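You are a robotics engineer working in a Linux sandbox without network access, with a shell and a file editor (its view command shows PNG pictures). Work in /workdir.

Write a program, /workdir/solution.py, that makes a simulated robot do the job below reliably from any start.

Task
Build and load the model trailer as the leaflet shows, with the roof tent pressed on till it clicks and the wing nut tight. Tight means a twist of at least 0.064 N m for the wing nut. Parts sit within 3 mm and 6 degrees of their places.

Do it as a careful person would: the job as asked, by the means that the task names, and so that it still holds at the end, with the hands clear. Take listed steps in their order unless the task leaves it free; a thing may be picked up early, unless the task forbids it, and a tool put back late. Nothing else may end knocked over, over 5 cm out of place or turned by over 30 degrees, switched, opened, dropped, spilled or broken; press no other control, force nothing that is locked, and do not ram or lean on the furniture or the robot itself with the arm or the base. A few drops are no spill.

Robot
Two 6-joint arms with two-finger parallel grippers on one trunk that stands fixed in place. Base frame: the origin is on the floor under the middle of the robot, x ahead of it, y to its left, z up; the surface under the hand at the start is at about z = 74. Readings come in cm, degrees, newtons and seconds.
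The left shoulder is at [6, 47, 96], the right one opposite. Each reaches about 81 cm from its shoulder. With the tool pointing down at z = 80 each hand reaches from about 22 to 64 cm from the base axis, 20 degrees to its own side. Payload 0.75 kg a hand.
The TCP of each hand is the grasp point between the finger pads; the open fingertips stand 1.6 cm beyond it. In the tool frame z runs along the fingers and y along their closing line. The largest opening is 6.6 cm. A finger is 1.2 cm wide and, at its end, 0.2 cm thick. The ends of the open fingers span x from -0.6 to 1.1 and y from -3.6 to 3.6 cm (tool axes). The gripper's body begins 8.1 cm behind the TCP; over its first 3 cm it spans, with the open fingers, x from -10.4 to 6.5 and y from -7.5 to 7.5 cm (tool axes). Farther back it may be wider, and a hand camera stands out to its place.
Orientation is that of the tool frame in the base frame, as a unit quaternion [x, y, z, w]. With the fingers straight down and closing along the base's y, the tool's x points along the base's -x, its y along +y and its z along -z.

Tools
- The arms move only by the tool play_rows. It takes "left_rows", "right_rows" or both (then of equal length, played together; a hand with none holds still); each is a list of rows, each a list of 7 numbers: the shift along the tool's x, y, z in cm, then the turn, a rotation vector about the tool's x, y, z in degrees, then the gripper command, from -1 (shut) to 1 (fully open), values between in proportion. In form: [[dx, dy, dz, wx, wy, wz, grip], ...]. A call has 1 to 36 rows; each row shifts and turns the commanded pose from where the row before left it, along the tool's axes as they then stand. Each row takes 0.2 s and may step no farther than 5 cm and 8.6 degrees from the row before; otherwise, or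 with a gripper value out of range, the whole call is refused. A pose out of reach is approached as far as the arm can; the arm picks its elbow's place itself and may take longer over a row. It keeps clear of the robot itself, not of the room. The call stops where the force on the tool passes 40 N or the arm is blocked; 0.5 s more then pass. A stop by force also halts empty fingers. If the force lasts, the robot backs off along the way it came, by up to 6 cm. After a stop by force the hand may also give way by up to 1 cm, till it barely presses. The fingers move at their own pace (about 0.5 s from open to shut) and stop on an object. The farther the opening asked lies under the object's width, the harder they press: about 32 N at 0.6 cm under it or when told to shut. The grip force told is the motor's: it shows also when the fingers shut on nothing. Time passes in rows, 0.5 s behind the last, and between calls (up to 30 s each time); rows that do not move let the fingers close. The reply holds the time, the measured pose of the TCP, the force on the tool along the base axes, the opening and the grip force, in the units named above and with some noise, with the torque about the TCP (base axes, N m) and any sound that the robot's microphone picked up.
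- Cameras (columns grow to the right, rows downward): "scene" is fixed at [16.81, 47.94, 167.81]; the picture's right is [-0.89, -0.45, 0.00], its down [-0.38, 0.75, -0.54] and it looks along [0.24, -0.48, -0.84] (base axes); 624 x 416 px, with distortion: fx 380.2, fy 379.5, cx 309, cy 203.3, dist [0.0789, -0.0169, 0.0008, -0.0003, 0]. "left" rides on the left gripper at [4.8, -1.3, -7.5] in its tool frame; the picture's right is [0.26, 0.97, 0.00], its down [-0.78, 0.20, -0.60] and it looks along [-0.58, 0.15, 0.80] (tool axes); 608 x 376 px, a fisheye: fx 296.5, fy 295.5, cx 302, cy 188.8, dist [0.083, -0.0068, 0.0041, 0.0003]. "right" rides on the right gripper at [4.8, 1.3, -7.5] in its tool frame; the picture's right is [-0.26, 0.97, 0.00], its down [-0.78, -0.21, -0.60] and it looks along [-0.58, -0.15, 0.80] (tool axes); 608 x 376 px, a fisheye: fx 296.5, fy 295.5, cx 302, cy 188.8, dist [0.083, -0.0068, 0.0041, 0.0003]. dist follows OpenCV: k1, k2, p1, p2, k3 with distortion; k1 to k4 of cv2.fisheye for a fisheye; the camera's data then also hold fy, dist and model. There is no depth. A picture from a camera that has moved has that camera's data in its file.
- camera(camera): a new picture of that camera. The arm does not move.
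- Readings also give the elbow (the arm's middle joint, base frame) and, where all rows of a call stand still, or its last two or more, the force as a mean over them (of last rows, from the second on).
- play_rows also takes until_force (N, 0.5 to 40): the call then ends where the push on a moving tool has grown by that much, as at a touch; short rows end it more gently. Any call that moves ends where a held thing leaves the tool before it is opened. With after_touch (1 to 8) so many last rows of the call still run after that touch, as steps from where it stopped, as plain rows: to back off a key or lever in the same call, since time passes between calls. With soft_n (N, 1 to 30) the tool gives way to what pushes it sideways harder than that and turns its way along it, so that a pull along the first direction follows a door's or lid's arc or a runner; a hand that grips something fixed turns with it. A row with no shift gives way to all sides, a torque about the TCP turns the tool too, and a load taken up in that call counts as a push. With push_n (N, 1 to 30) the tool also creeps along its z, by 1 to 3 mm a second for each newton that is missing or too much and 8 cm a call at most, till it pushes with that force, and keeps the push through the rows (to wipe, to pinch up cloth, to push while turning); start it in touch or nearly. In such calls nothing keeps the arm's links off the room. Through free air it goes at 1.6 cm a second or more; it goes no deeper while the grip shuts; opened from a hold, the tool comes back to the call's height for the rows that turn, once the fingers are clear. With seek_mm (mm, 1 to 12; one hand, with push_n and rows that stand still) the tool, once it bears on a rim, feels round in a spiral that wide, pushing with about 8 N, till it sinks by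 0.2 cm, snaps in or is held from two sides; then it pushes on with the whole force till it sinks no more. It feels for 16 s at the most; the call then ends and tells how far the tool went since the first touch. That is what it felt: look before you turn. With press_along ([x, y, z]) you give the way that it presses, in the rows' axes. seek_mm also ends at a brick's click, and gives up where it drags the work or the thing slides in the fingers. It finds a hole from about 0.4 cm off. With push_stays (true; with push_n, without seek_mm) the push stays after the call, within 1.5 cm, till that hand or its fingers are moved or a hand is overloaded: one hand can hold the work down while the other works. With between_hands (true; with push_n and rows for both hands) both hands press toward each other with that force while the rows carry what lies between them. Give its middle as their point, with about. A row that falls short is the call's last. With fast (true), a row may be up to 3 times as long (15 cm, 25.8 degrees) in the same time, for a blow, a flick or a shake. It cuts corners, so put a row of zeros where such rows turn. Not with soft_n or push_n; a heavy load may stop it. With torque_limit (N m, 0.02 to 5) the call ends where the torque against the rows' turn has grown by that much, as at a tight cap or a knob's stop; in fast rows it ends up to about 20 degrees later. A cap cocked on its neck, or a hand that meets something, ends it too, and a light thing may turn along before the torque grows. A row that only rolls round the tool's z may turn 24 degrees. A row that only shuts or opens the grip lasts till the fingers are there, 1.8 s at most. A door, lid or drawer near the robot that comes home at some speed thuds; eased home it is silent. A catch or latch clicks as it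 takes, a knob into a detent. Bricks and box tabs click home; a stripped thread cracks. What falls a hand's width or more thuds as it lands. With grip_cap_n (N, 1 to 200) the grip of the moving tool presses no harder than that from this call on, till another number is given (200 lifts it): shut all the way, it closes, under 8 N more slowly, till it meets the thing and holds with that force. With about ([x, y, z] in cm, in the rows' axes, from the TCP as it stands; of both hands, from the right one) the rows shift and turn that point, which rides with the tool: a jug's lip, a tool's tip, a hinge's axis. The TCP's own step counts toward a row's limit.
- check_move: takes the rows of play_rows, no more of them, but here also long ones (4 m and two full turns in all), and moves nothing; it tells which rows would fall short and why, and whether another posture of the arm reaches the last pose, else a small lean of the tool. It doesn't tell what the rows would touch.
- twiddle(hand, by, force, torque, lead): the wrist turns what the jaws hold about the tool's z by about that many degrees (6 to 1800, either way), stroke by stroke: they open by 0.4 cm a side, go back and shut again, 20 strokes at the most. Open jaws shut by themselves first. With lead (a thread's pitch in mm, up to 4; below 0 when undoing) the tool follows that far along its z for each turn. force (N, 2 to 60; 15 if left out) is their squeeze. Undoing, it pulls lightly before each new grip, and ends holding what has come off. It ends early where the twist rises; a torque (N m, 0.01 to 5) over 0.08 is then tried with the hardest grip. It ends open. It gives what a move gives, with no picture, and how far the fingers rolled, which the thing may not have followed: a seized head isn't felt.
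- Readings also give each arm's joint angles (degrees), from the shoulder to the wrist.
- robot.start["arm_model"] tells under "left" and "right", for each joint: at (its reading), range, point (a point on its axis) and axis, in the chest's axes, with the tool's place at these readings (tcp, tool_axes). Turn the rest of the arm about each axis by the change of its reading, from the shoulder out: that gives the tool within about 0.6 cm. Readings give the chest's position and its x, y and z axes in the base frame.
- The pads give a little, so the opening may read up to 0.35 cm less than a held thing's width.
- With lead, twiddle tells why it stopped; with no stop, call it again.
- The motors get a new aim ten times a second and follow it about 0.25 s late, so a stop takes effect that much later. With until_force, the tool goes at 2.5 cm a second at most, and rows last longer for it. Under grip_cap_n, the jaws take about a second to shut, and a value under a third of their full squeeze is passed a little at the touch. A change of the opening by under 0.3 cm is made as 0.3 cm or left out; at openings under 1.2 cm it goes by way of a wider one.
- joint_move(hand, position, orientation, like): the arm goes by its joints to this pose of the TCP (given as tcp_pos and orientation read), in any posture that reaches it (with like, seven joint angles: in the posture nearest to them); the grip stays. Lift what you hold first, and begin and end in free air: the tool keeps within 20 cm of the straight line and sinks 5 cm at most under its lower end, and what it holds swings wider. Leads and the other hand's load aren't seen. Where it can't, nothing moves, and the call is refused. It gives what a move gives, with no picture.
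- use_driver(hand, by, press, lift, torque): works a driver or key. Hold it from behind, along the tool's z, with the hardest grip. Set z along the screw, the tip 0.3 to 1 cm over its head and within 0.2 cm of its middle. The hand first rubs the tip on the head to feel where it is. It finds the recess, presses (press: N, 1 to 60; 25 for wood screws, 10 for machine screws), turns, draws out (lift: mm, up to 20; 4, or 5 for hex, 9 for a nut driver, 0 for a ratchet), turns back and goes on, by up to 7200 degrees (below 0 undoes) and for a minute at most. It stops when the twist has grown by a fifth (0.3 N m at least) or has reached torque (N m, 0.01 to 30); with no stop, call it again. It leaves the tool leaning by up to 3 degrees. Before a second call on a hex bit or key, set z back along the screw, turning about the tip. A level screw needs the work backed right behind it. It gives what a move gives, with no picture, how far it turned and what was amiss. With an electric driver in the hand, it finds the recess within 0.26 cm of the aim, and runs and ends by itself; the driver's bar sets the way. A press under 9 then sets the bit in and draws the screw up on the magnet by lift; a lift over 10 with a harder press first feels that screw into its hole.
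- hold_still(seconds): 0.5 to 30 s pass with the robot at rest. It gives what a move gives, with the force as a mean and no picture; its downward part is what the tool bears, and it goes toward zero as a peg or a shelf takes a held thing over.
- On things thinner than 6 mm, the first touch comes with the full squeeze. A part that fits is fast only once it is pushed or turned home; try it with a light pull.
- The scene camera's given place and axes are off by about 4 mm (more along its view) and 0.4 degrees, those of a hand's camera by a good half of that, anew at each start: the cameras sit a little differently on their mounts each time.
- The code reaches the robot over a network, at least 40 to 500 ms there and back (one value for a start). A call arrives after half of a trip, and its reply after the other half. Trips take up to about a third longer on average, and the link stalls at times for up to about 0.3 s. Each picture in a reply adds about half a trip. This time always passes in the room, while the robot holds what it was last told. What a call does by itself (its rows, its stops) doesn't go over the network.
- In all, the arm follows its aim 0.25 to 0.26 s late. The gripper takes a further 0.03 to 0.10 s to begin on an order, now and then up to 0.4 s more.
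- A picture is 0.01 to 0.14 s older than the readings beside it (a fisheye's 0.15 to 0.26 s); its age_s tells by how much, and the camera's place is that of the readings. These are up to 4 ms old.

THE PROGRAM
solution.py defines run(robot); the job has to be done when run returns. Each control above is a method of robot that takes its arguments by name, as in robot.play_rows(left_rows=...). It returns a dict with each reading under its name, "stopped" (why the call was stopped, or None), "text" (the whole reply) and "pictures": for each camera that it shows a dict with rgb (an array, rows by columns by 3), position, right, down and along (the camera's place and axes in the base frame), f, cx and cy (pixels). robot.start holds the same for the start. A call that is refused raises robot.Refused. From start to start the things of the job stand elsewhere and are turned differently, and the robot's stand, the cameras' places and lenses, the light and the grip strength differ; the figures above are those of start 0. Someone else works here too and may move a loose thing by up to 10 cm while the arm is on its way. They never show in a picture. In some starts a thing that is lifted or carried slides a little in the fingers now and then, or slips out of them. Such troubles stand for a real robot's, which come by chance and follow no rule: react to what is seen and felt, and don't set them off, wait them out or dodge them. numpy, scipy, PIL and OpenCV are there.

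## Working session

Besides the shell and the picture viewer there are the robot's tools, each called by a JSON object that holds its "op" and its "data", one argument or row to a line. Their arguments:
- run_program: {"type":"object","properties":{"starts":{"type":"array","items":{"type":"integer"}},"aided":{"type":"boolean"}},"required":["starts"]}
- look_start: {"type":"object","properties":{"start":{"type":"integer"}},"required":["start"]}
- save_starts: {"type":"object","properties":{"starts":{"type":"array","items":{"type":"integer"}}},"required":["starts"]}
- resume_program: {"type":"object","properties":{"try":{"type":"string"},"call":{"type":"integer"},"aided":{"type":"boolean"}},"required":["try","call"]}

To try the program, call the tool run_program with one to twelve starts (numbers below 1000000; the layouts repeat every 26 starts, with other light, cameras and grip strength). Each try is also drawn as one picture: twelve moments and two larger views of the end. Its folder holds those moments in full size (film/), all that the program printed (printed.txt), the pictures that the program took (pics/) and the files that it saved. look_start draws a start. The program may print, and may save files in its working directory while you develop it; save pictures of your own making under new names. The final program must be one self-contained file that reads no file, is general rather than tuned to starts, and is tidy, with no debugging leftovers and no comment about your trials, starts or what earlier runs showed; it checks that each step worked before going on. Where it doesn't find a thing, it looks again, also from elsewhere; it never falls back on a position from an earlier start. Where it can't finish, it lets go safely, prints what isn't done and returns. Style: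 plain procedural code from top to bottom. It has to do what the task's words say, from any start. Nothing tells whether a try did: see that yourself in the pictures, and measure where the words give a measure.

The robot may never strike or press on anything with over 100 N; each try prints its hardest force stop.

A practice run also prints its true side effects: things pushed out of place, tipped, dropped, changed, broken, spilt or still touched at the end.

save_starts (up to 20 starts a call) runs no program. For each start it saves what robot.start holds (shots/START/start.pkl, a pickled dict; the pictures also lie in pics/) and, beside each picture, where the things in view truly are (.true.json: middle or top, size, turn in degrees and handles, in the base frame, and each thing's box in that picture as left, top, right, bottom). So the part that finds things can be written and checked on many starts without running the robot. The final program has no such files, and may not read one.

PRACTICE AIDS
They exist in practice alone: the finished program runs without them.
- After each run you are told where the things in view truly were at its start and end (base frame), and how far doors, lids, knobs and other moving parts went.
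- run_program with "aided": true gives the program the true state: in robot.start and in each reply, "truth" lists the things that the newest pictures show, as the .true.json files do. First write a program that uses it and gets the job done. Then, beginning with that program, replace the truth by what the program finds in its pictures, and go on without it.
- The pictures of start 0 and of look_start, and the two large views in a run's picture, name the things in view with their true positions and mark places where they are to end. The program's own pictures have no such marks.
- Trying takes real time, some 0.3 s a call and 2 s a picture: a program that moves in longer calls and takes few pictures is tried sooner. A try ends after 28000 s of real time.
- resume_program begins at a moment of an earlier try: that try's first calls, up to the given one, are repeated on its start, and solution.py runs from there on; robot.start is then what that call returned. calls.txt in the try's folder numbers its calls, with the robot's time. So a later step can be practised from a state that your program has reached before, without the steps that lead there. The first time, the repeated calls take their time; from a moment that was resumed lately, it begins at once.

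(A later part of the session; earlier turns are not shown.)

```bash
cd /workdir; cat src/55_find.py
```

```text
# ---------------------------------------------------------------------------------------------
# Finding things.
# ---------------------------------------------------------------------------------------------
FOUND, SURELY_FOUND, GRID = 0.4, 0.7, 0.3
ROUND = ("bottle", "wheel")
GREY, GREEN = ((0, 0), (0.05, -0.12)), ((-0.04, -0.25), (-0.02, -0.6))
TINTS = {  # the palest and the fullest look of each part's colour, as log(red / green) and log(blue / green)
    "tank": ((-0.2, 0.17), (-0.65, 0.48)), "can": ((0.35, -0.04), (1.2, -0.2)), "chest": ((0.18, -0.7), (0.32, -1.8)),
    "bottle": ((0.42, -0.65), (0.75, -1.35)), "mudguard": GREEN, "side": GREEN, "end": GREEN,
    "cooler": ((0, 0), (0.08, -0.17)), "wheel": GREY, "rack": GREY, "hoop": ((0, 0), (0.2, -0.35)),
    "tent": ((0.08, -0.25), (0.25, -0.7)), "nut": ((0.12, -0.4), (0.5, -1.2))}
LIGHTNESS = {"cooler": (0.15, 9), "wheel": (-9, -0.8), "rack": (-9, -0.8), "nut": (-1.1, 9)}
ON_SIDE, ON_END, UPSIDE_DOWN = turn(0, 90), turn(1, 90), turn(0, 180)
OTHER_RESTS = {"tank": (ON_SIDE, ON_END), "cooler": (ON_SIDE, ON_END, UPSIDE_DOWN), "chest": (ON_SIDE, ON_END),
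               "can": (ON_SIDE, ON_END), "bottle": (ON_SIDE,), "mudguard": (ON_SIDE, UPSIDE_DOWN), "side": (ON_SIDE,),
               "end": (ON_SIDE,), "hoop": (ON_SIDE,), "rack": (), "wheel": (ON_SIDE,), "tent": (ON_SIDE, UPSIDE_DOWN),
               "nut": (ON_SIDE, UPSIDE_DOWN)}


def colours_of(view):
    """For each pixel log(red / green), log(blue / green), and its lightness against the usual one."""
    if "colours" not in view:
        logs = np.log(cv2.blur(view["lens"]["rgb"], (3, 3)) + np.float32(6))
        usual = np.percentile(logs[::4, ::4, 1], 70)
        view["colours"] = np.dstack([logs[..., ::2] - logs[..., 1:2], logs[..., 1] - usual]).astype(np.float32)
    return view["colours"]


def suits(colours, kind):
    """How well colours suit a kind of part, washed out by glare or not."""
    chroma, (pale, full) = colours[..., :2], np.array(TINTS[kind], np.float32)
    share = np.clip((chroma - pale) @ (full - pale) / ((full - pale) @ (full - pale)), 0, 1)
    tint = np.exp(-((chroma - pale - share[..., None] * (full - pale)) ** 2).sum(-1) / (2 * 0.08**2))
    if kind == "nut":
        tint = np.maximum(tint, np.clip(8 * colours[..., 2] - 1.5, 0, 1))
    dark, light = LIGHTNESS.get(kind, (-9, 9))
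    return tint * np.clip(1 - 3.5 * np.maximum(dark - colours[..., 2], colours[..., 2] - light), 0.1, 1)


def surface_pixels(view, thing, pose, others):
    """Pixels that the thing would fill."""
    points = thing["skin"][np.random.default_rng(0).permutation(len(thing["skin"]))[:60]]
    points = carry(pose, 0.9 * points + 0.1 * points.mean(0))
    pixels = to_pixels(view["lens"], carry(inverse(view["camera"]), points))
    return pixels[in_picture(view, pixels) & ~hidden(points, view["camera"][:3, 3], [*view["hand"], *others])]


def rough_poses(view, thing, guesses, radius, keep, others=()):
    """Slides each guess over the table, up to radius each way, and gives those that best meet the picture."""
    found, tint = [], suits(colours_of(view), thing["kind"]) if thing["kind"] in TINTS else None
    for guess in guesses:
        index = visible_edges(view, thing["shape"], guess, others)
        if len(index) < 12:
            continue
        index = index[np.random.default_rng(0).permutation(len(index))[:200]]
        pixels, normals, weights, motion = project_edges(view, thing["shape"], guess, index)
        motion = motion[:, :, :3] @ guess[:2, :3].T
        width = np.clip(np.ptp(pixels, axis=0).max() / 24, 1.2, 3)
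        steps = np.arange(-radius, radius + 1e-6, max(radius / 14, 0.85 * width / np.abs(motion).max((1, 2)).mean()))
        shifts = np.stack(np.meshgrid(steps, steps), -1).reshape(-1, 2)
        scores = nearness(view, pixels, normals, motion, shifts, width) @ weights / (weights.sum() + 3)
        if tint is not None:
            at = (surface_pixels(view, thing, guess, others) + (shifts @ motion.mean(0).T)[:, None]).astype(int)
            scores *= 0.2 + tint.take(at[..., 1] * tint.shape[1] + at[..., 0], mode="clip").sum(1) / (at.shape[1] + 1)
        found.append((scores.max(), frame((*shifts[scores.argmax()], 0)) @ guess))
    best = []
    for score, pose in sorted(found, key=lambda entry: -entry[0]):
        if len(best) < keep and all(np.dot(gap(pose, other), (1, 0.07)) > 1 for _, other in best):
            best.append((score, pose))
    return best


def on_trailer(job):
    return [thing for thing in job["things"] if thing["seat"] is not None]


def move_trailer(job, pose):
    for thing in on_trailer(job):
        thing["pose"] = pose @ thing["seat"]


def loaded_trailer(job):
    return joined([(thing["shape"], thing["seat"]) for thing in on_trailer(job)])


def find_large(view, shape, middle, reach, others):
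    """The best fit of a large level shape within reach of a pose, or None."""
    steps = np.arange(-reach, reach + 1, 5)
    guesses = [frame((x, y, 0)) @ middle @ turn(2, yaw) for x in steps for y in steps for yaw in (-6, -2, 2, 6)]
    fits = [fit_pose(view, shape, pose, wrist_doubt(view, pose, 0.6, 2.5) + spread(1, 1, 0.1, 0.1, 0.1, 3), others)
            for _, pose in rough_poses(view, {"kind": None, "shape": shape}, guesses, 3.5, 3, others)]
    trace("  large", [(round(fit["match"], 2), round(fit["count"])) for fit in fits])
    fits = [fit for fit in fits if fit["match"] > 0.55 and fit["count"] > 150]
    return max(fits, key=lambda fit: fit["match"], default=None)


def ground_height(job, points):
    """The height of the board or table under each point."""
    board = job["board"]["pose"]
    on_board = (np.abs(carry(inverse(board), points)[..., :2]) < BOARD_HALF).all(-1)
    return board[2, 3] - BOARD_THICK * ~on_board


def rested(job, thing, pose):
    """The pose, raised or lowered until the thing touches the board or table."""
    points = carry(pose, thing["skin"])
    return raised(pose, (ground_height(job, points) - points[:, 2]).max())


def rest_guesses(job, thing, spot, rest):
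    """Ways in which a thing may lie at a spot on one of its sides, also leaning on the board's edge."""
    middle, size = thing["skin"].mean(0), np.ptp(thing["skin"], axis=0).max()
    board = job["board"]["pose"]
    local = carry(inverse(board), (*spot, 0))[:2]
    beyond = np.abs(local) - BOARD_HALF
    outward = yaw_of(board) + (90 * np.sign(local[1]) if beyond[1] > beyond[0] else 180 * (local[0] < 0))
    tilts = (0, min(18, 70 / size)) if -1.5 < beyond.max() < size / 2 + 1.5 else (0,)
    upright = rest[2, 2] > 0.9
    span = 1 if upright and thing["kind"] in ROUND else 180 if abs(rest[2, 2]) > 0.9 and thing["kind"] != "rack" else 360
    return [rested(job, thing, flat(*spot, 0, outward) @ turn(1, tilt) @ turn(2, yaw) @ rest @ frame(-middle))
            for tilt in tilts for yaw in np.arange(0, span, np.clip(90 / size, 6, 20))]


def table_grid(job):
    """Points over the board and the table round it, about as high as the middles of loose parts."""
    x, y = np.meshgrid(np.arange(-22.5, 34, GRID), np.arange(-54, 54, GRID), indexing="ij")
    return np.stack([x, y, np.full(x.shape, 0.4)], -1)


def grid_edges(view, grid, pixels):
    """How strong an edge shows at each cell's pixel. On the board's rim only edges that cross it count."""
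    gx, gy = view["gx"] / view["floor"], view["gy"] / view["floor"]
    tensor = np.dstack([(gx * gx).sum(2), 2 * (gx * gy).sum(2), (gy * gy).sum(2)])
    tensor = cv2.blur(tensor / np.maximum(40, tensor[..., :1] + tensor[..., 2:]), (3, 3))
    xx, xy, yy = cv2.remap(tensor, pixels, None, cv2.INTER_LINEAR).transpose(2, 0, 1)
    edges, beyond = xx + yy, np.abs(grid[..., :2]) - BOARD_HALF
    for axis in (0, 1):
        x, y = unit(np.gradient(pixels, axis=axis)).transpose(2, 0, 1)
        on_rim = (np.abs(beyond[..., 1 - axis]) < 0.8) & (beyond[..., axis] < 0.8)
        edges = np.where(on_rim, xx * x * x + xy * x * y + yy * y * y, edges)
    return np.clip(1.1 * edges - 0.1, 0, 1).astype(np.float32)


def from_above(job, view):
    """A view's colours and edges on the table's grid, and how well it shows each cell."""
    if "above" not in view:
        grid, back = table_grid(job), inverse(view["camera"])
        free = np.ones(view["gx"].shape[:2], np.uint8)
        for shape, pose, _ in view["hand"]:
            for solid in shape["solids"]:
                local = carry(back @ pose, (solid[:, None] + solid[::2]).reshape(-1, 3) / 2)
                cv2.fillConvexPoly(free, cv2.convexHull(to_pixels(view["lens"], local).astype(np.int32)), 0)
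        local = carry(back @ job["board"]["pose"], grid)
        pixels, ranges = to_pixels(view["lens"], local).astype(np.float32), np.linalg.norm(local, axis=2)
        steep = (view["camera"][2, 3] - job["board"]["pose"][2, 3]) / ranges
        free = cv2.remap(cv2.erode(free, np.ones((9, 9), np.uint8)), pixels, None, cv2.INTER_NEAREST)
        view["above"] = (cv2.remap(colours_of(view), pixels, None, cv2.INTER_LINEAR), grid_edges(view, grid, pixels),
                         (free * (local[..., 2] > 1) * steep**3 * 30 / np.maximum(ranges, 20)).astype(np.float32))
    return view["above"]


def spot_scores(job, thing, views):
    """For each cell of the grid, how much the views show of the thing's colour with edges that nothing known explains."""
    grid, back = table_grid(job), inverse(job["board"]["pose"])
    solids = [carry(back @ pose, solid) for shape, pose, _ in blockers(job, thing) for solid in shape["solids"]]
    total, weight = 0, 0.3
    for view in views:
        colours, edges, share = from_above(job, view)
        eye, free = carry(back, view["camera"][:3, 3]), np.ones(share.shape, np.uint8)
        for solid in solids[1:]:
            cast = eye + (solid - eye) * (eye[2] - grid[0, 0, 2]) / np.maximum(eye[2] - solid[:, 2:], 2)
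            cv2.fillConvexPoly(free, cv2.convexHull(((cast - grid[0, 0])[:, 1::-1] / GRID).astype(np.int32)), 0)
        free = cv2.erode(free, np.ones((5, 5), np.uint8)) * (share > 0)
        evidence = suits(colours, thing["kind"]) * np.minimum(1, 4 * cv2.blur(edges * free, (7, 7)))
        total, weight = total + share * free * evidence, weight + share * free
    size = np.ptp(thing["skin"], axis=0).max()
    scores = cv2.GaussianBlur((total / weight).astype(np.float32), (0, 0), min(1.4, 0.25 * size) / GRID)
    length = int(3 * size / GRID)
    return scores - np.maximum(cv2.blur(scores, (length, 1)), cv2.blur(scores, (1, length)))


def likely_spots(job, thing, views):
    """The best spots for a thing. The nut, being much like wood in colour, gets more of them."""
    scores, grid, spots = spot_scores(job, thing, views), carry(job["board"]["pose"], table_grid(job)), []
    least, count = max(0.015, 0.15 * scores.max()), 12 if thing["kind"] == "nut" else 3
    while len(spots) < count and scores.max() > least:
        spots.append(grid[np.unravel_index(scores.argmax(), scores.shape)])
        scores[np.linalg.norm(grid - spots[-1], axis=2) < 3] = 0
    return spots


def agree(job, thing, pose, doubt, views):
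    """Fits a pose to several views in turn. Gives a score of how well they bear it out, and the pose."""
    hits, edges, tints, others = 0, 6, [0.5], blockers(job, thing)
    for view in views:
        slack = wrist_doubt(view, pose, 0.1, 0.25)
        fit = fit_pose(view, thing["shape"], pose, doubt + slack, others)
        if fit["count"] == 0:
            continue
        hits, edges = hits + fit["count"] / (1 + 0.015 * fit["strayed"] ** 2), edges + fit["count"] / fit["match"]
        at = surface_pixels(view, thing, fit["pose"], others).astype(int)
        tints += list(suits(colours_of(view)[at[:, 1], at[:, 0]], thing["kind"]))
        info = np.linalg.inv(np.linalg.inv(fit["info"] / 4 + 1e-4 * np.eye(6)) + slack)
        doubt = np.linalg.inv(np.linalg.inv(doubt) + info)
        pose = pose @ from_twist(doubt @ info @ to_twist(inverse(pose) @ fit["pose"]))
        if hits < 0.4 * (edges - 6):
            break
    return hits / edges * min(1, 0.6 + np.mean(tints)), pose


def best_views(job, thing, point, views, count):
    """The views that show the space round a point best."""
    cloud = point + 1.5 * unit(np.random.default_rng(0).normal(size=(30, 3))) * (1, 1, 0.2)
    scores = []
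    for view in views:
        local = carry(inverse(view["camera"]), cloud)
        shown = in_picture(view, to_pixels(view["lens"], local), 8) & (local[:, 2] > 1)
        shown &= ~hidden(cloud, view["camera"][:3, 3], view["hand"] + blockers(job, thing))
        distance = np.linalg.norm(local[0])
        scores.append(shown.mean() ** 2 * 30 / max(18, distance) * (view["camera"][2, 3] - point[2]) / distance)
    return [views[k] for k in np.argsort(scores)[::-1][:count] if scores[k] > 0.2]


def doubt_about(thing, pose, shift, angle):
    """The doubt about a thing that rests somewhere, given for shifts along the table and turns on it."""
    middle = frame(carry(pose, thing["skin"].mean(0)))
    return spinless(thing, seen_from(pose, middle, spread(shift, shift, 0.6 * shift, 0.7 * angle, 0.7 * angle, angle)))


def spinless(thing, doubt):
    """The doubt, less any turn of a round thing about its own axis."""
    keep = np.diag([1, 1, 1, 1, 1, 0.01 if thing["kind"] in ROUND else 1])
    return keep @ doubt @ keep


def locate(job, thing, views, spots):
    """Searches the views for a loose thing at some spots. Gives a score and its pose, or None for that."""
    best, others, radius = (FOUND, None), blockers(job, thing), 0.6 + 0.35 * np.ptp(thing["skin"], axis=0).max()
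    for rests, count in (([np.eye(4)], len(spots)), (OTHER_RESTS[thing["kind"]], 4)):
        for spot in spots[:count]:
            near = best_views(job, thing, spot, views, 3)
            guesses = [guess for rest in rests for guess in rest_guesses(job, thing, spot[:2], rest)]
            for _, pose in rough_poses(near[0], thing, guesses, radius, 3, others) if near else ():
                pose = rested(job, thing, pose)
                score, pose = agree(job, thing, pose, doubt_about(thing, pose, 0.35, 7), near)
                score -= 0.2 * max(0, abs(rested(job, thing, pose)[2, 3] - pose[2, 3]) - 0.3) + 0.04 * (1 - pose[2, 2])
                trace("   try", thing["name"], pose[2, :3], len(near), score, to_twist(inverse(job["board"]["pose"]) @ pose))
                best = max(best, (score, pose), key=lambda entry: entry[0])
                if score < 0.3:
                    break
            if best[0] > SURELY_FOUND:
                return best
    return best


SURVEY = (  # hand, what to look at, a point on it, distance, and the tool's yaw, lean and bearing of lean
    ("right", "trailer", (0, 0, 0), 25, 0, 0, 0), ("right", "trailer", (0, -2, 0), 21, -60, 30, 0),
    ("right", "board", (-12, -30, 0), 27, -90, 30, 90), ("right", "trailer", (0, -2, 0), 21, 90, 20, 90),
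    ("right", "board", (6, -38, 0), 28, 90, 30, -90), ("right", "board", (-8, -42, 0), 27, 120, 30, -60),
    ("right", "trailer", (0, 0, 0), 21, 160, 25, 0),
    ("left", "trailer", (0, 11, 0), 27, -50, 15, -50), ("left", "trailer", (0, 13, 0), 21, -130, 35, -30),
    ("left", "board", (-12, 40, 0), 27, -120, 30, 60), ("left", "board", (-12, 30, 0), 30, -90, 30, 90),
    ("left", "board", (6, 44, 0), 27, -90, 15, 90), ("left", "board", (-12, 22, 0), 30, 0, 15, 180),
    ("left", "trailer", (0, 14, 0), 21, 40, 30, -70), ("left", "board", (0, 22, 0), 30, 90, 30, -90),
    ("left", "board", (18, 38, 0), 27, 130, 30, -50), ("left", "board", (16, 26, 0), 27, 130, 30, -30))
HOLDERS = {"side 1": (-12.5, -10.05, 1.33, 90), "side 2": (-12.5, 10.95, 1.33, 90), "end 1": (-13, -27.55, 1.33, 90),
           "end 2": (-8, -27.55, 1.33, 90), "hoop 1": (-3, -25.54, 1.33, 90), "hoop 2": (1.8, -25.54, 1.33, 90),
           "rack 1": (10.53, -29.05, 1.08, 0)}
SEARCH_ORDER = ("tank", "chest", "can", "bottle", "mudguard", "wheel", "cooler", "tent", "side", "end", "hoop", "rack", "nut")


def sightings_in(job, view, shapes, known, slack):
    """Sightings of the trailer and the board: known ones are fitted near their poses, others searched for."""
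    out = []
    for name, shape in shapes.items():
        pose = job[name]["pose"]
        others = [(shapes[other], job[other]["pose"], 0.1) for other in known if other != name]
        if name in known:
            doubt = wrist_doubt(view, pose, slack, 2.3 * slack) + spread(slack, slack, 0.05, 0.1, 0.1, slack)
            fit = fit_pose(view, shape, pose, doubt, others)
        else:
            fit = find_large(view, shape, pose, 5, others) if known or name == "trailer" else None
        trace("  sighting", name, *((fit["match"], fit["count"], fit["strayed"], to_twist(inverse(pose) @ fit["pose"])) if fit else ()))
        if fit and fit["match"] > 0.5 and fit["count"] > 60:
            out.append(sighting(view, name, fit))
    return out


def survey(job):
    """Looks over the table with both hands and calibrates the arms by it. Gives the views, or None."""
    board, trailer = job["board"], job["trailer"]
    board["pose"] = find_board(job["robot"].start["pictures"]["scene"], TABLE_HEIGHT + BOARD_THICK)
    trailer["pose"] = raised(board["pose"], DECK_HEIGHT)
    stock = [(thing["shape"], flat(*HOLDERS[thing["name"]])) for thing in job["things"] if thing["name"] in HOLDERS]
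    shapes = {"trailer": trailer["shape"], "board": joined([(board["shape"], np.eye(4)), *stock])}
    views, sightings = [], []
    for hand, name, point, distance, *bearing in SURVEY:
        pose = look_pose(job, hand, carry(job[name]["pose"], point), distance, *bearing, lowest=TABLE_HEIGHT + 16)
        if pose is None or not travel(job, hand, pose):
            continue
        views.append(take_view(job, hand))
        count = sum(view["by"] == hand and seen == "trailer" for view, seen, _, _ in sightings)
        known = {seen for _, seen, _, _ in sightings} if count else set()
        sightings += sightings_in(job, views[-1], shapes, known, 0.7 / max(1, count))
        calibrate(job, sightings)
        trace("survey", hand, [name for other, name, _, _ in sightings if other is views[-1]], job["arms"][hand]["offsets"], to_twist(board["pose"]), to_twist(inverse(board["pose"]) @ trailer["pose"]))
    if len({(view["by"], seen) for view, seen, _, _ in sightings}) < 4:
        return None
    sightings = [found for view in views for found in sightings_in(job, aim_view(job, view), shapes, shapes, 0.12)]
    calibrate(job, sightings)
    trace("calibrated", len(sightings), *(arm["offsets"] for arm in job["arms"].values()), to_twist(board["pose"]), to_twist(inverse(board["pose"]) @ trailer["pose"]))
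    return [aim_view(job, view) for view in views]


def find_parts(job, views):
    """Checks that the holders hold their parts, and searches the views for all other parts."""
    held = [thing for thing in job["things"] if thing["name"] in HOLDERS]
    for part in held:
        part["pose"] = job["board"]["pose"] @ flat(*HOLDERS[part["name"]])
    for part in held:
        near = best_views(job, part, carry(part["pose"], part["skin"].mean(0)), views, 3)
        poses = [part["pose"] @ turn(2, yaw) for yaw in (0, 180)[:1 + (part["kind"] == "rack")]]
        fits = [agree(job, part, pose, doubt_about(part, pose, 0.15, 1.2), near) for pose in poses]
        score, pose = max(fits, key=lambda fit: fit[0])
        trace("holder", part["name"], score, to_twist(inverse(poses[0]) @ pose))
        part["pose"] = pose if score > FOUND else None
    for kind in SEARCH_ORDER:
        for part in job["things"]:
            if part["kind"] == kind and part["pose"] is None:
                score, part["pose"] = locate(job, part, views, likely_spots(job, part, views))
                trace("found", part["name"], score, part["pose"] is not None and to_twist(part["pose"]))
```

```bash
cd /workdir; cat src/60_plan.py src/70_hands.py
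```

```text
# ---------------------------------------------------------------------------------------------
# Planning: which hand takes a part how, and where it sets it down on the way if it has to.
# ---------------------------------------------------------------------------------------------
FINGERTIP = np.array([0.4, 0, 1.66])
HAND_CORNERS = np.array([(-0.1, 0, 1.66), (0.92, 0, 1.66), (6.9, 0, -6.3), (-10.8, 0, -9.1)])
ACROSS_X, ACROSS_Y, ACROSS_Z = [turn(2, 90)], [np.eye(4)], [turn(0, 90)]
ALL_ROUND, ASKEW = [turn(2, angle) for angle in range(0, 180, 15)], [turn(0, s * 13) for s in SIDES]
MAKESHIFT = 4.0  # the cost of a grip that only serves to move a part to a better spot
GRIPS = {  # closing lines, the width there, points to hold, how far the fingertips go past them, and a cost
    "trailer": [(ACROSS_Y, 1.36, [(-8.2, 3.3, -2.05)], 0.7, 0)],
    "tank": [(ACROSS_Y, 4.2, [(0, 0, 1.85)], 0.3, 0), (ACROSS_X, 5.6, [(0, 0, 1.85)], 0.3, 0.4),
             (ACROSS_Y, 4.2, [(s * 1.7, 0, 2.3) for s in SIDES], 0.3, 1.5),
             (ACROSS_X, 5.6, [(0, s * 1.0, 2.3) for s in SIDES], 0.3, 1.9), (ALL_ROUND, 1.36, [(0, 0, 3.7)], 0.15, MAKESHIFT)],
    "cooler": [(ACROSS_Y, 4.1, [(0, 0, 1.9)], 0.3, 0), (ACROSS_X, 5.5, [(0, 0, 1.9)], 0.3, 0.4),
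               (ACROSS_Y, 4.1, [(s * 1.7, 0, 2.3) for s in SIDES], 0.3, 1.5),
               (ACROSS_X, 5.5, [(0, s * 1.0, 2.3) for s in SIDES], 0.3, 1.9)],
    "chest": [(ACROSS_Y, 3.45, [(0, 0, 1.65)], 0.25, 0), (ACROSS_X, 5.8, [(0, 0, 1.65)], 0.25, 0.6),
              (ACROSS_Y, 3.5, [(s * 1.8, 0, 1.9) for s in SIDES], 0.25, 1.5)],
    "can": [(ACROSS_Y, 1.58, [(0, 0, 2.6)], 0.2, 0), (ACROSS_X, 3.36, [(0, 0, 2.5), (0, 0, 1.2)], 0.1, 0.1),
            (ACROSS_Z, 4.47, [(0, 0, 2.23)], 0.15, 0.5)],
    "bottle": [(ALL_ROUND, 2.16, [(0, 0, 2.2), (0, 0, 1.2)], 0.3, 0), (ACROSS_Z, 4.38, [(0, 0, 2.19)], 0.3, 0.5)],
    "mudguard": [(ACROSS_Y, 2.6, [(0, 0, 2.05)], 0.5, 0), (ACROSS_Y, 2.6, [(s * 1.8, 0, 2.05) for s in SIDES], 0.5, 1.2),
                 (ASKEW, 2.6, [(0, 0, 2.05)], 0.7, MAKESHIFT)],
    "side": [(ACROSS_Y, 0.56, [(x, 0, 1.7) for x in (0, -2, 2, -4, 4, -6.7, 6.7)], 0.5, 0)],
    "end": [(ACROSS_Y, 0.56, [(x, 0, z) for x in (0, -1.6, 1.6, -4, 4)], 0.5, cost) for z, cost in ((1.7, 0), (2.3, 0.3))],
    "hoop": [(ACROSS_Y, 0.86, [(x, 0, 6.9) for x in (0, -1.8, 1.8, -5.2, 5.2)], 0.7, 0),
             (ACROSS_X, 0.86, [(x, 0, 4.8) for x in (-5.6, 5.6)], 0.1, 0.6)],
    "rack": [(ACROSS_X, 0.45, [(x, y, 0.85) for x in (-5.07, 5.07) for y in (0, -2.2, 2.2)], 0.45, 0)],
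    "wheel": [(ALL_ROUND, 5.66, [(0, 0, 1.1)], 0.35, 0)],
    "tent": [(ACROSS_Y, 5.18, [(0, 0, 1.45)], 0.35, 0), (ACROSS_Y, 5.18, [(s * 2.9, 0, 1.45) for s in SIDES], 0.35, 1.5)],
    "nut": [(ACROSS_X, 3.02, [(0, 0, 1.1)], 0.65, 0), (ACROSS_X, 3.02, [(0, 0, 1.3)], 0.2, 1.5),
            (ACROSS_Y, 1.26, [(0, 0, 0.6)], 0.25, 1.0)]}
LET_GO = {"mudguard": 0.5, "nut": 0.45}  # how high over its seat the hand stops lowering a part
CRAMPED = (7.0, 1.0, 0.3, 0.0)
PLAY_TO_TAKE, PLAY_TO_LEAVE, RELAY_COST = 0.8, 0.4, 2.0
STRIP = -19.2  # the middle of the strip of table in front of the board


def grasps_of(kind):
    """The tool's frames in the part's frame, with the widths that they hold and their costs."""
    leans, tip = np.r_[-60:61:5, 70:291:10], FINGERTIP * (0.25 if kind == "nut" else 1, 1, 1)
    entries = [(frame(point) @ line @ turn(2, flip) @ turn(1, 180 + lean) @ frame((0, 0, depth) - tip),
                width, cost + 0.1 * np.hypot(*point[:2]))
               for lines, width, points, depth, cost in GRIPS[kind]
               for line in lines for flip in (0, 180) for point in points for lean in leans]
    return dict(zip(("poses", "widths", "costs"), map(np.array, zip(*entries))))


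def hold_costs(poses, part, lift=3.0):
    """For each pose of a part, each hand and each grasp: how hard it is to hold the part so and lift it."""
    grasps = part["grasps"]
    costs = np.full((len(poses), len(HANDS), len(grasps["costs"])), np.inf)
    for pose, row in zip(poses, costs):
        upward = pose[2] @ grasps["poses"]
        lean = np.degrees(np.arccos(np.clip(-upward[:, 2], -1, 1)))
        usable = (lean < 56) & (np.abs(upward[:, 1]) < 0.45)
        usable &= (upward[:, :3] @ HAND_CORNERS.T).min(1) + upward[:, 3] > carry(pose, part["skin"])[:, 2].min() + 0.1
        tools = pose @ grasps["poses"][usable]
        for k, hand in enumerate(HANDS):
            row[k, usable] = strain(hand, np.stack([tools, raised(tools, lift)])).mean(0)
        row += (lean / 45) ** 2 + grasps["costs"] / 2
    return costs


def seat_costs(poses, part):
    """The same for poses on the trailer, where the nut has to be held by its wings from straight above."""
    grasps = part["grasps"]
    if part["kind"] != "nut":
        return np.where(grasps["costs"] < MAKESHIFT, hold_costs(poses, part), np.inf)
    axial = (grasps["poses"][:, 2, 2] < -0.999) & (grasps["widths"] == grasps["widths"].max())
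    return np.where(axial, hold_costs(poses, part, 1.0), np.inf)


def likenesses(part, pose):
    """The poses in which a part looks and fits the same."""
    step = 15 if part["kind"] in (*ROUND, "nut") else 360 if part["kind"] == "rack" else 180
    return [pose @ turn(2, angle) for angle in range(0, 360, step)]


def relay_poses(job, part, space):
    """Free poses for a part, upright or lying as it does now: some where both hands reach, some near it."""
    board, up = job["board"]["pose"], part["pose"][2, :3]
    lanes = np.r_[np.arange(-12.5, 13, 1.5), [] if part["kind"] in ROUND else STRIP]
    spots = carry(board, [(x, y, 0) for x in lanes for y in np.arange(-38.5, 39, 1.5)])
    spots[:, 2] = ground_height(job, spots)
    shared = np.max([np.linalg.norm((spots - SHOULDERS[hand])[:, :2], axis=1) for hand in HANDS], axis=0)
    near = np.linalg.norm(spots - part["pose"][:3, 3], axis=1) + 99 * (spots[:, 2] < board[2, 3])
    rests = [] if part["kind"] in ("side", "end", "hoop") else [np.eye(4)]
    if up[2] < 0.7:
        axis = np.eye(3)[np.abs(up).argmax()] * np.sign(up[np.abs(up).argmax()])
        rests.append(frame(rotation=Rotation.align_vectors([(0, 0, 1)], [axis])[0].as_matrix()))
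    poses = []
    for rest in rests:
        rest = rest @ frame(-part["skin"].mean(0))
        rest = raised(rest, -carry(rest, part["skin"])[:, 2].min())
        turned = [turn(2, yaw_of(board) + yaw) @ rest for yaw in range(0, 360, 15)]
        outlines = [carry(pose, np.vstack([part["skin"][::3], *part["shape"]["solids"]])) * (1, 1, 0) for pose in turned]
        for order, count in ((shared, 4), (near, 2)):
            taken = []
            for spot in spots[np.argsort(order)]:
                level = 2 if spot[2] == board[2, 3] else 1
                if any(np.linalg.norm(spot - other) < 4 for other in taken) or headroom(space[level], spot[None]) < -0.7:
                    continue
                free = [frame(spot) @ pose for pose, outline in zip(turned, outlines)
                        if headroom(space[level], spot + outline) > -0.7 and ground_height(job, spot + outline).min() == spot[2]]
                poses, taken = poses + free, taken + [spot] * bool(free)
                if len(taken) == count:
                    break
    return poses


def cramping(job, space, part, pose, index, play):
    """What it costs for lack of room to have the open fingers round a part, at one of its grasps."""
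    width, pose = part["grasps"]["widths"][index], pose @ part["grasps"]["poses"][index]
    fingers = finger_points(job, min(WIDE_OPEN, width + play))
    if not all(clearance(job, space, raised(backed(pose, distance), 0.3), fingers[::4]) for distance in (3, 6)):
        return np.inf
    level = clearance(job, space, pose, fingers)
    if level == 0 and clearance(job, space, raised(pose, 0.25), finger_points(job, width + play / 2)) == 0:
        return np.inf
    return CRAMPED[level]


def plan_move(job, part, place):
    """The first leg of the cheapest way of a part to its place, as a dict, or None if there is no way."""
    grasps, space = part["grasps"], height_map(job, [part["name"]])
    goals = likenesses(part, raised(place, LET_GO.get(part["kind"], 0)))
    poses = [part["pose"], *goals, *relay_poses(job, part, space)]
    costs, first = hold_costs(poses, part), 1 + len(goals)
    for hand, grasp in part["failed"]:
        unlike = np.linalg.norm((grasps["poses"] - grasp) * (1, 1, 1, 0.3), axis=(1, 2))
        costs[0, HANDS.index(hand)] += np.exp(-(unlike / 0.6) ** 2)
    costs[1:first] = 1.5 * seat_costs(goals, part)
    checked = np.zeros(costs.shape[::2], bool)
    while True:
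        values = [np.r_[np.inf, np.zeros(len(goals)), np.full(len(poses) - first, np.inf)]]
        for _ in range(2):
            onward = (costs + values[-1][:, None, None]).min(0)
            values.append(np.r_[values[0][:first], (costs[first:] + onward).min((1, 2)) + RELAY_COST])
        node, legs, unchecked = 0, [], set()
        for value in values[::-1]:
            onward = costs + value[:, None, None]
            totals = costs[node] + onward.min(0)
            ranked = [(node, onward[:, hand, grasp].argmin(), hand, grasp, totals[hand, grasp])
                      for hand, grasp in zip(*np.unravel_index(np.argsort(totals, axis=None)[:40], totals.shape))
                      if totals[hand, grasp] < np.inf]
            if not ranked:
                return None
            legs.append(ranked[0])
            if not checked[ranked[0][:2], ranked[0][3]].all():
                unchecked |= {(end, grasp) for *ends, _, grasp, _ in ranked for end in ends if not checked[end, grasp]}
            node = ranked[0][1]
            if node < first:
                break
        if not unchecked:
            _, node, hand, grasp, cost = legs[0]
            return {"hand": HANDS[hand], "grasp": grasps["poses"][grasp], "width": grasps["widths"][grasp],
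                    "goal": poses[node], "last": node < first, "cost": cost}
        for node, grasp in unchecked:
            play = PLAY_TO_LEAVE if 0 < node < first else PLAY_TO_TAKE
            costs[node, :, grasp] += cramping(job, space, part, poses[node], grasp, play)
            checked[node, grasp] = True
# ---------------------------------------------------------------------------------------------
# Handling: looking closely, taking a part, and putting it down.
# ---------------------------------------------------------------------------------------------
SEEN = 0.5


def named(job, kind):
    return [thing for thing in job["things"] if thing["kind"] == kind]


def held_pose(job, hand):
    return tool_pose(job, hand) @ job["arms"][hand]["hold"]


def look(job, hand):
    """A new view from a hand; what it holds is taken to be where it was in the fingers."""
    arm = job["arms"][hand]
    if arm["load"]:
        arm["load"]["pose"] = held_pose(job, hand)
    return take_view(job, hand)


def sight(job, view, part, shift, angle):
    """Refits a resting part near where it is believed to be. False if the picture doesn't show it there."""
    doubt = doubt_about(part, part["pose"], shift, angle) + wrist_doubt(view, part["pose"], 0.06, 0.15)
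    fit = fit_pose(view, part["shape"], part["pose"], doubt, blockers(job, part))
    trace("   sight", part["name"], fit["match"], fit["count"], to_twist(inverse(part["pose"]) @ fit["pose"]))
    shown(view, part["shape"], fit, "sight " + part["name"])
    if fit["match"] < (FOUND if part["kind"] == "nut" else SEEN) or fit["count"] < 15:
        return False
    part["pose"] = fit["pose"]
    return True


def sight_load(job, view):
    """Refits a held part, which may have slid in the fingers. False if the picture doesn't show it."""
    arm = job["arms"][view["by"]]
    part, pose, pads = arm["load"], view["tool"] @ arm["hold"], view["tool"] @ frame(FINGERTIP)
    best = None
    for slide in (0.15, 0.5, 1.1):
        doubt = spinless(part, seen_from(pose, pads, spread(slide, 0.06, slide, 1.2 + 3 * slide, 16 * slide, 1.2)))
        if slide < 1 or best["match"] < 0.62:
            fit = fit_pose(view, part["shape"], pose, doubt, blockers(job, part))
            best = fit if best is None or fit["match"] > best["match"] + 0.06 else best
    trace("   load", part["name"], best["match"], best["count"], to_twist(inverse(pads) @ best["pose"] @ inverse(pose) @ pads))
    shown(view, part["shape"], best, "load " + part["name"])
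    if best["match"] < FOUND or best["count"] < 10:
        return False
    part["pose"], part["doubt"], arm["hold"] = best["pose"], best["doubt"], inverse(view["tool"]) @ best["pose"]
    return True


def level_trailer(job):
    pose = job["trailer"]["pose"]
    return flat(*pose[:2, 3], job["board"]["pose"][2, 3] + DECK_HEIGHT, yaw_of(pose))


def sight_trailer(job, view, carrier, shift):
    """Refits the trailer with all that is on it, then by the carrier alone: the things that take the next part."""
    load, pose, whole = on_trailer(job), level_trailer(job), loaded_trailer(job)
    doubt = wrist_doubt(view, pose, 0.15, 0.35) + spread(shift, shift, 0.05, 0.1, 0.1, 4 * shift)
    fit = fit_pose(view, whole, pose, doubt, blockers(job, *load))
    trace("   trailer", fit["match"], fit["count"], to_twist(inverse(job["trailer"]["pose"]) @ fit["pose"]))
    shown(view, whole, fit, "trailer")
    if fit["match"] < SEEN or fit["count"] < 40:
        return False
    move_trailer(job, fit["pose"])
    if len(load) > 1:
        members = named(job, carrier)
        part = joined([(thing["shape"], thing["seat"]) for thing in members])
        doubt = 4 * fit["doubt"] + spread(0.05, 0.05, 0.03, 0.1, 0.1, 0.2)
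        fine = refine_pose(view, part, fit["pose"], fit["pose"], doubt, blockers(job, *members))
        trace("    carrier", fine["match"], fine["count"], to_twist(inverse(fit["pose"]) @ fine["pose"]))
        if fine["match"] > SEEN:
            move_trailer(job, fine["pose"])
    return True


def nearer_hand(point):
    return min(HANDS, key=lambda hand: np.linalg.norm(point - SHOULDERS[hand]))


def views_round(job, hand, point, distance):
    """Views down onto a point from several sides."""
    arm = job["arms"][hand]
    outward = np.degrees(np.arctan2(*(point - SHOULDERS[hand])[1::-1]))
    arm["opening"] = 0 if arm["load"] else WIDE_OPEN
    for yaw in outward + np.array([-110, -20, 110]):
        pose = look_pose(job, hand, point, distance, yaw, 25, yaw + 180)
        if pose is not None and travel(job, hand, pose):
            yield look(job, hand)


def search_trailer(job, hand):
    """Looks for the trailer round where it was last. False if it isn't found."""
    for view in views_round(job, hand, job["trailer"]["pose"][:3, 3], 30):
        fit = find_large(view, loaded_trailer(job), level_trailer(job), 10, blockers(job, *on_trailer(job)))
        if fit:
            trace("REFOUND TRAILER", to_twist(inverse(job["trailer"]["pose"]) @ fit["pose"]))
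            move_trailer(job, fit["pose"])
            return True
    return False


def search(job, part):
    """Looks for a part round where it was last, then all over the table. False if it isn't found."""
    last, part["pose"], views = part["pose"], None, []
    board = job["board"]["pose"]
    points = [] if last is None else [carry(last, part["skin"].mean(0))]
    points += list(carry(board, [(-10, 32, 0), (12, 32, 0), (-8, 8, 0), (-8, -14, 0), (-6, -38, 0), (12, -20, 0)]))
    for point in points:
        point[2] = board[2, 3]
        views = views[-3:] + list(views_round(job, nearer_hand(point), point, 28))
        score, pose = locate(job, part, views, likely_spots(job, part, views)) if views else (0, None)
        trace("SEARCH", part["name"], point, score, pose is not None and to_twist(pose))
        if score > (FOUND if part["kind"] == "nut" else SEEN):
            part["pose"] = pose
            return True
    return False


def backed_clear(job, space, pose, distance):
    """The pose, backed off at least so far, and farther till the wide open hand is well clear."""
    fingers = finger_points(job, WIDE_OPEN, WIDE_OPEN / 2)
    while distance < 16 and clearance(job, space, backed(pose, distance), fingers) < 3:
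        distance += 1
    return backed(pose, distance)


def reachable(hand, pose):
    return within_reach(hand, pose) if strain(hand, pose) == np.inf else pose


def roomy_opening(job, space, pose, width, least):
    """An opening for a thing of this width that leaves the most room both inside and outside the fingers."""
    for play, level in ((2.0, 3), (1.4, 3), (1.2, 2), (0.9, 2), (0.7, 1)):
        opening = min(WIDE_OPEN, width + play)
        if play > least and clearance(job, space, pose, finger_points(job, opening)) >= level:
            return opening
    return min(WIDE_OPEN, width + least)


def withdraw(job, hand, distance=7):
    """Draws the open fingers back from a thing, then opens them wide."""
    pose = tool_pose(job, hand)
    glide(job, hand, backed(pose, 2.5), 0.8)
    glide(job, hand, reachable(hand, backed_clear(job, height_map(job), pose, distance)))
    set_opening(job, hand, WIDE_OPEN)


def close_on(job, hand, pose, width):
    """Goes in to a pose and shuts the fingers. False unless they then hold something of this width."""
    arm = job["arms"][hand]
    glide(job, hand, backed(pose, 0.6), 0.7)
    if gap(tool_pose(job, hand), backed(pose, 0.6))[0] < 0.7 and settle(job, hand, pose, 0.13):
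        trace("   in", to_twist(inverse(pose) @ tool_pose(job, hand)))
        opening = arm["opening"]
        if gap(tool_pose(job, hand), pose)[0] < 0.45 and set_opening(job, hand, 0) and -0.4 < arm["width"] - width < 0.25:
            trace("   shut", arm["width"], width, job["reply"][hand + "_grip_force"])
            return True
        trace("   GRASP FAILED", arm["width"], width, to_twist(inverse(pose) @ tool_pose(job, hand)))
        set_opening(job, hand, opening)
    trace("   NO GRASP", to_twist(inverse(pose) @ tool_pose(job, hand)))
    withdraw(job, hand)
    return False


def take(job, part, move):
    """Goes to a part, looks at it and grips it. False if that didn't work; the part's pose is then what is known."""
    hand, grasp, planned = move["hand"], move["grasp"], part["pose"]
    arm, space = job["arms"][hand], height_map(job, [part["name"]])
    arm["opening"] = WIDE_OPEN
    travel(job, hand, reachable(hand, backed_clear(job, height_map(job), planned @ grasp, 7)))
    if not sight(job, look(job, hand), part, 0.35, 4):
        search(job, part)
        return False
    if np.dot(gap(planned, part["pose"]), (1, 0.1)) > 1.6:
        trace("   ELSEWHERE", part["name"])
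        return False
    pose = part["pose"] @ grasp
    set_opening(job, hand, roomy_opening(job, space, pose, move["width"], PLAY_TO_TAKE - 0.1))
    inside = carry(inverse(grasp), part["skin"])
    inside = inside[(np.abs(inside[:, 0] - FINGERTIP[0]) < 1.5) & (np.abs(inside[:, 1]) < move["width"] / 2 + 0.3)]
    glide(job, hand, backed(pose, FINGERTIP[2] - inside[:, 2].min() + 0.9), 1.5)
    if not sight(job, look(job, hand), part, 0.08, 1):
        trace("   UNSEEN CLOSE", part["name"])
        withdraw(job, hand)
        if not sight(job, look(job, hand), part, 0.35, 4):
            search(job, part)
        part["failed"].append((hand, grasp))
        return False
    if not close_on(job, hand, part["pose"] @ grasp, move["width"]):
        part["failed"].append((hand, grasp))
        return False
    slid = to_twist(inverse(tool_pose(job, hand)) @ part["pose"] @ grasp) * (1, 0, 1, 0, 1, 0)
    arm.update(load=part, hold=from_twist(slid) @ inverse(grasp), held=arm["width"], source=part["pose"])
    part["failed"] = []
    return True


def holding(job, hand):
    """Whether the hand still has its part. If not, the hand is opened."""
    arm = job["arms"][hand]
    if arm["load"] and ("left the tool" in (job["reply"]["stopped"] or "") or arm["width"] < arm["held"] - 0.3):
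        trace("   LOST", arm["load"]["name"], arm["width"], arm["held"], tool_pose(job, hand)[:3, 3])
        arm["load"]["pose"], arm["load"] = held_pose(job, hand), None
        set_opening(job, hand, min(WIDE_OPEN, arm["held"] + PLAY_TO_TAKE))
    return arm["load"] is not None


def carrying_pose(job, hand, pose, height=0.0):
    """The tool's pose that brings the held part to a pose, or so high over it."""
    return reachable(hand, raised(pose, height) @ inverse(job["arms"][hand]["hold"]))


def carry_to(job, hand, pose, height):
    """Lifts the held part straight up and takes it over a pose. False if it is lost on the way."""
    glide(job, hand, reachable(hand, raised(tool_pose(job, hand), 1.8)), 0.6, free=False)
    for _ in range(3):
        if not holding(job, hand) or travel(job, hand, carrying_pose(job, hand, pose, height)):
            break
    return holding(job, hand)


def let_go(job, hand, play):
    arm = job["arms"][hand]
    part, pose = arm["load"], tool_pose(job, hand)
    opening = roomy_opening(job, height_map(job, [part["name"]]), pose, arm["width"], play)
    part["pose"], arm["load"] = held_pose(job, hand), None
    set_opening(job, hand, min(opening, arm["width"] + 1.4))
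    withdraw(job, hand)


def set_down(job, hand, pose):
    """Puts the held part down on the board or table. False if it is lost on the way."""
    part = job["arms"][hand]["load"]
    if not carry_to(job, hand, pose, 2.0):
        return False
    sight_load(job, look(job, hand))
    glide(job, hand, carrying_pose(job, hand, pose, 0.7), 0.7)
    glide(job, hand, carrying_pose(job, hand, pose, -0.15), 0.3, free=False)
    if not holding(job, hand):
        return False
    trace("   down", to_twist(inverse(pose) @ held_pose(job, hand)))
    let_go(job, hand, PLAY_TO_TAKE)
    part["pose"] = pose
    return True
```

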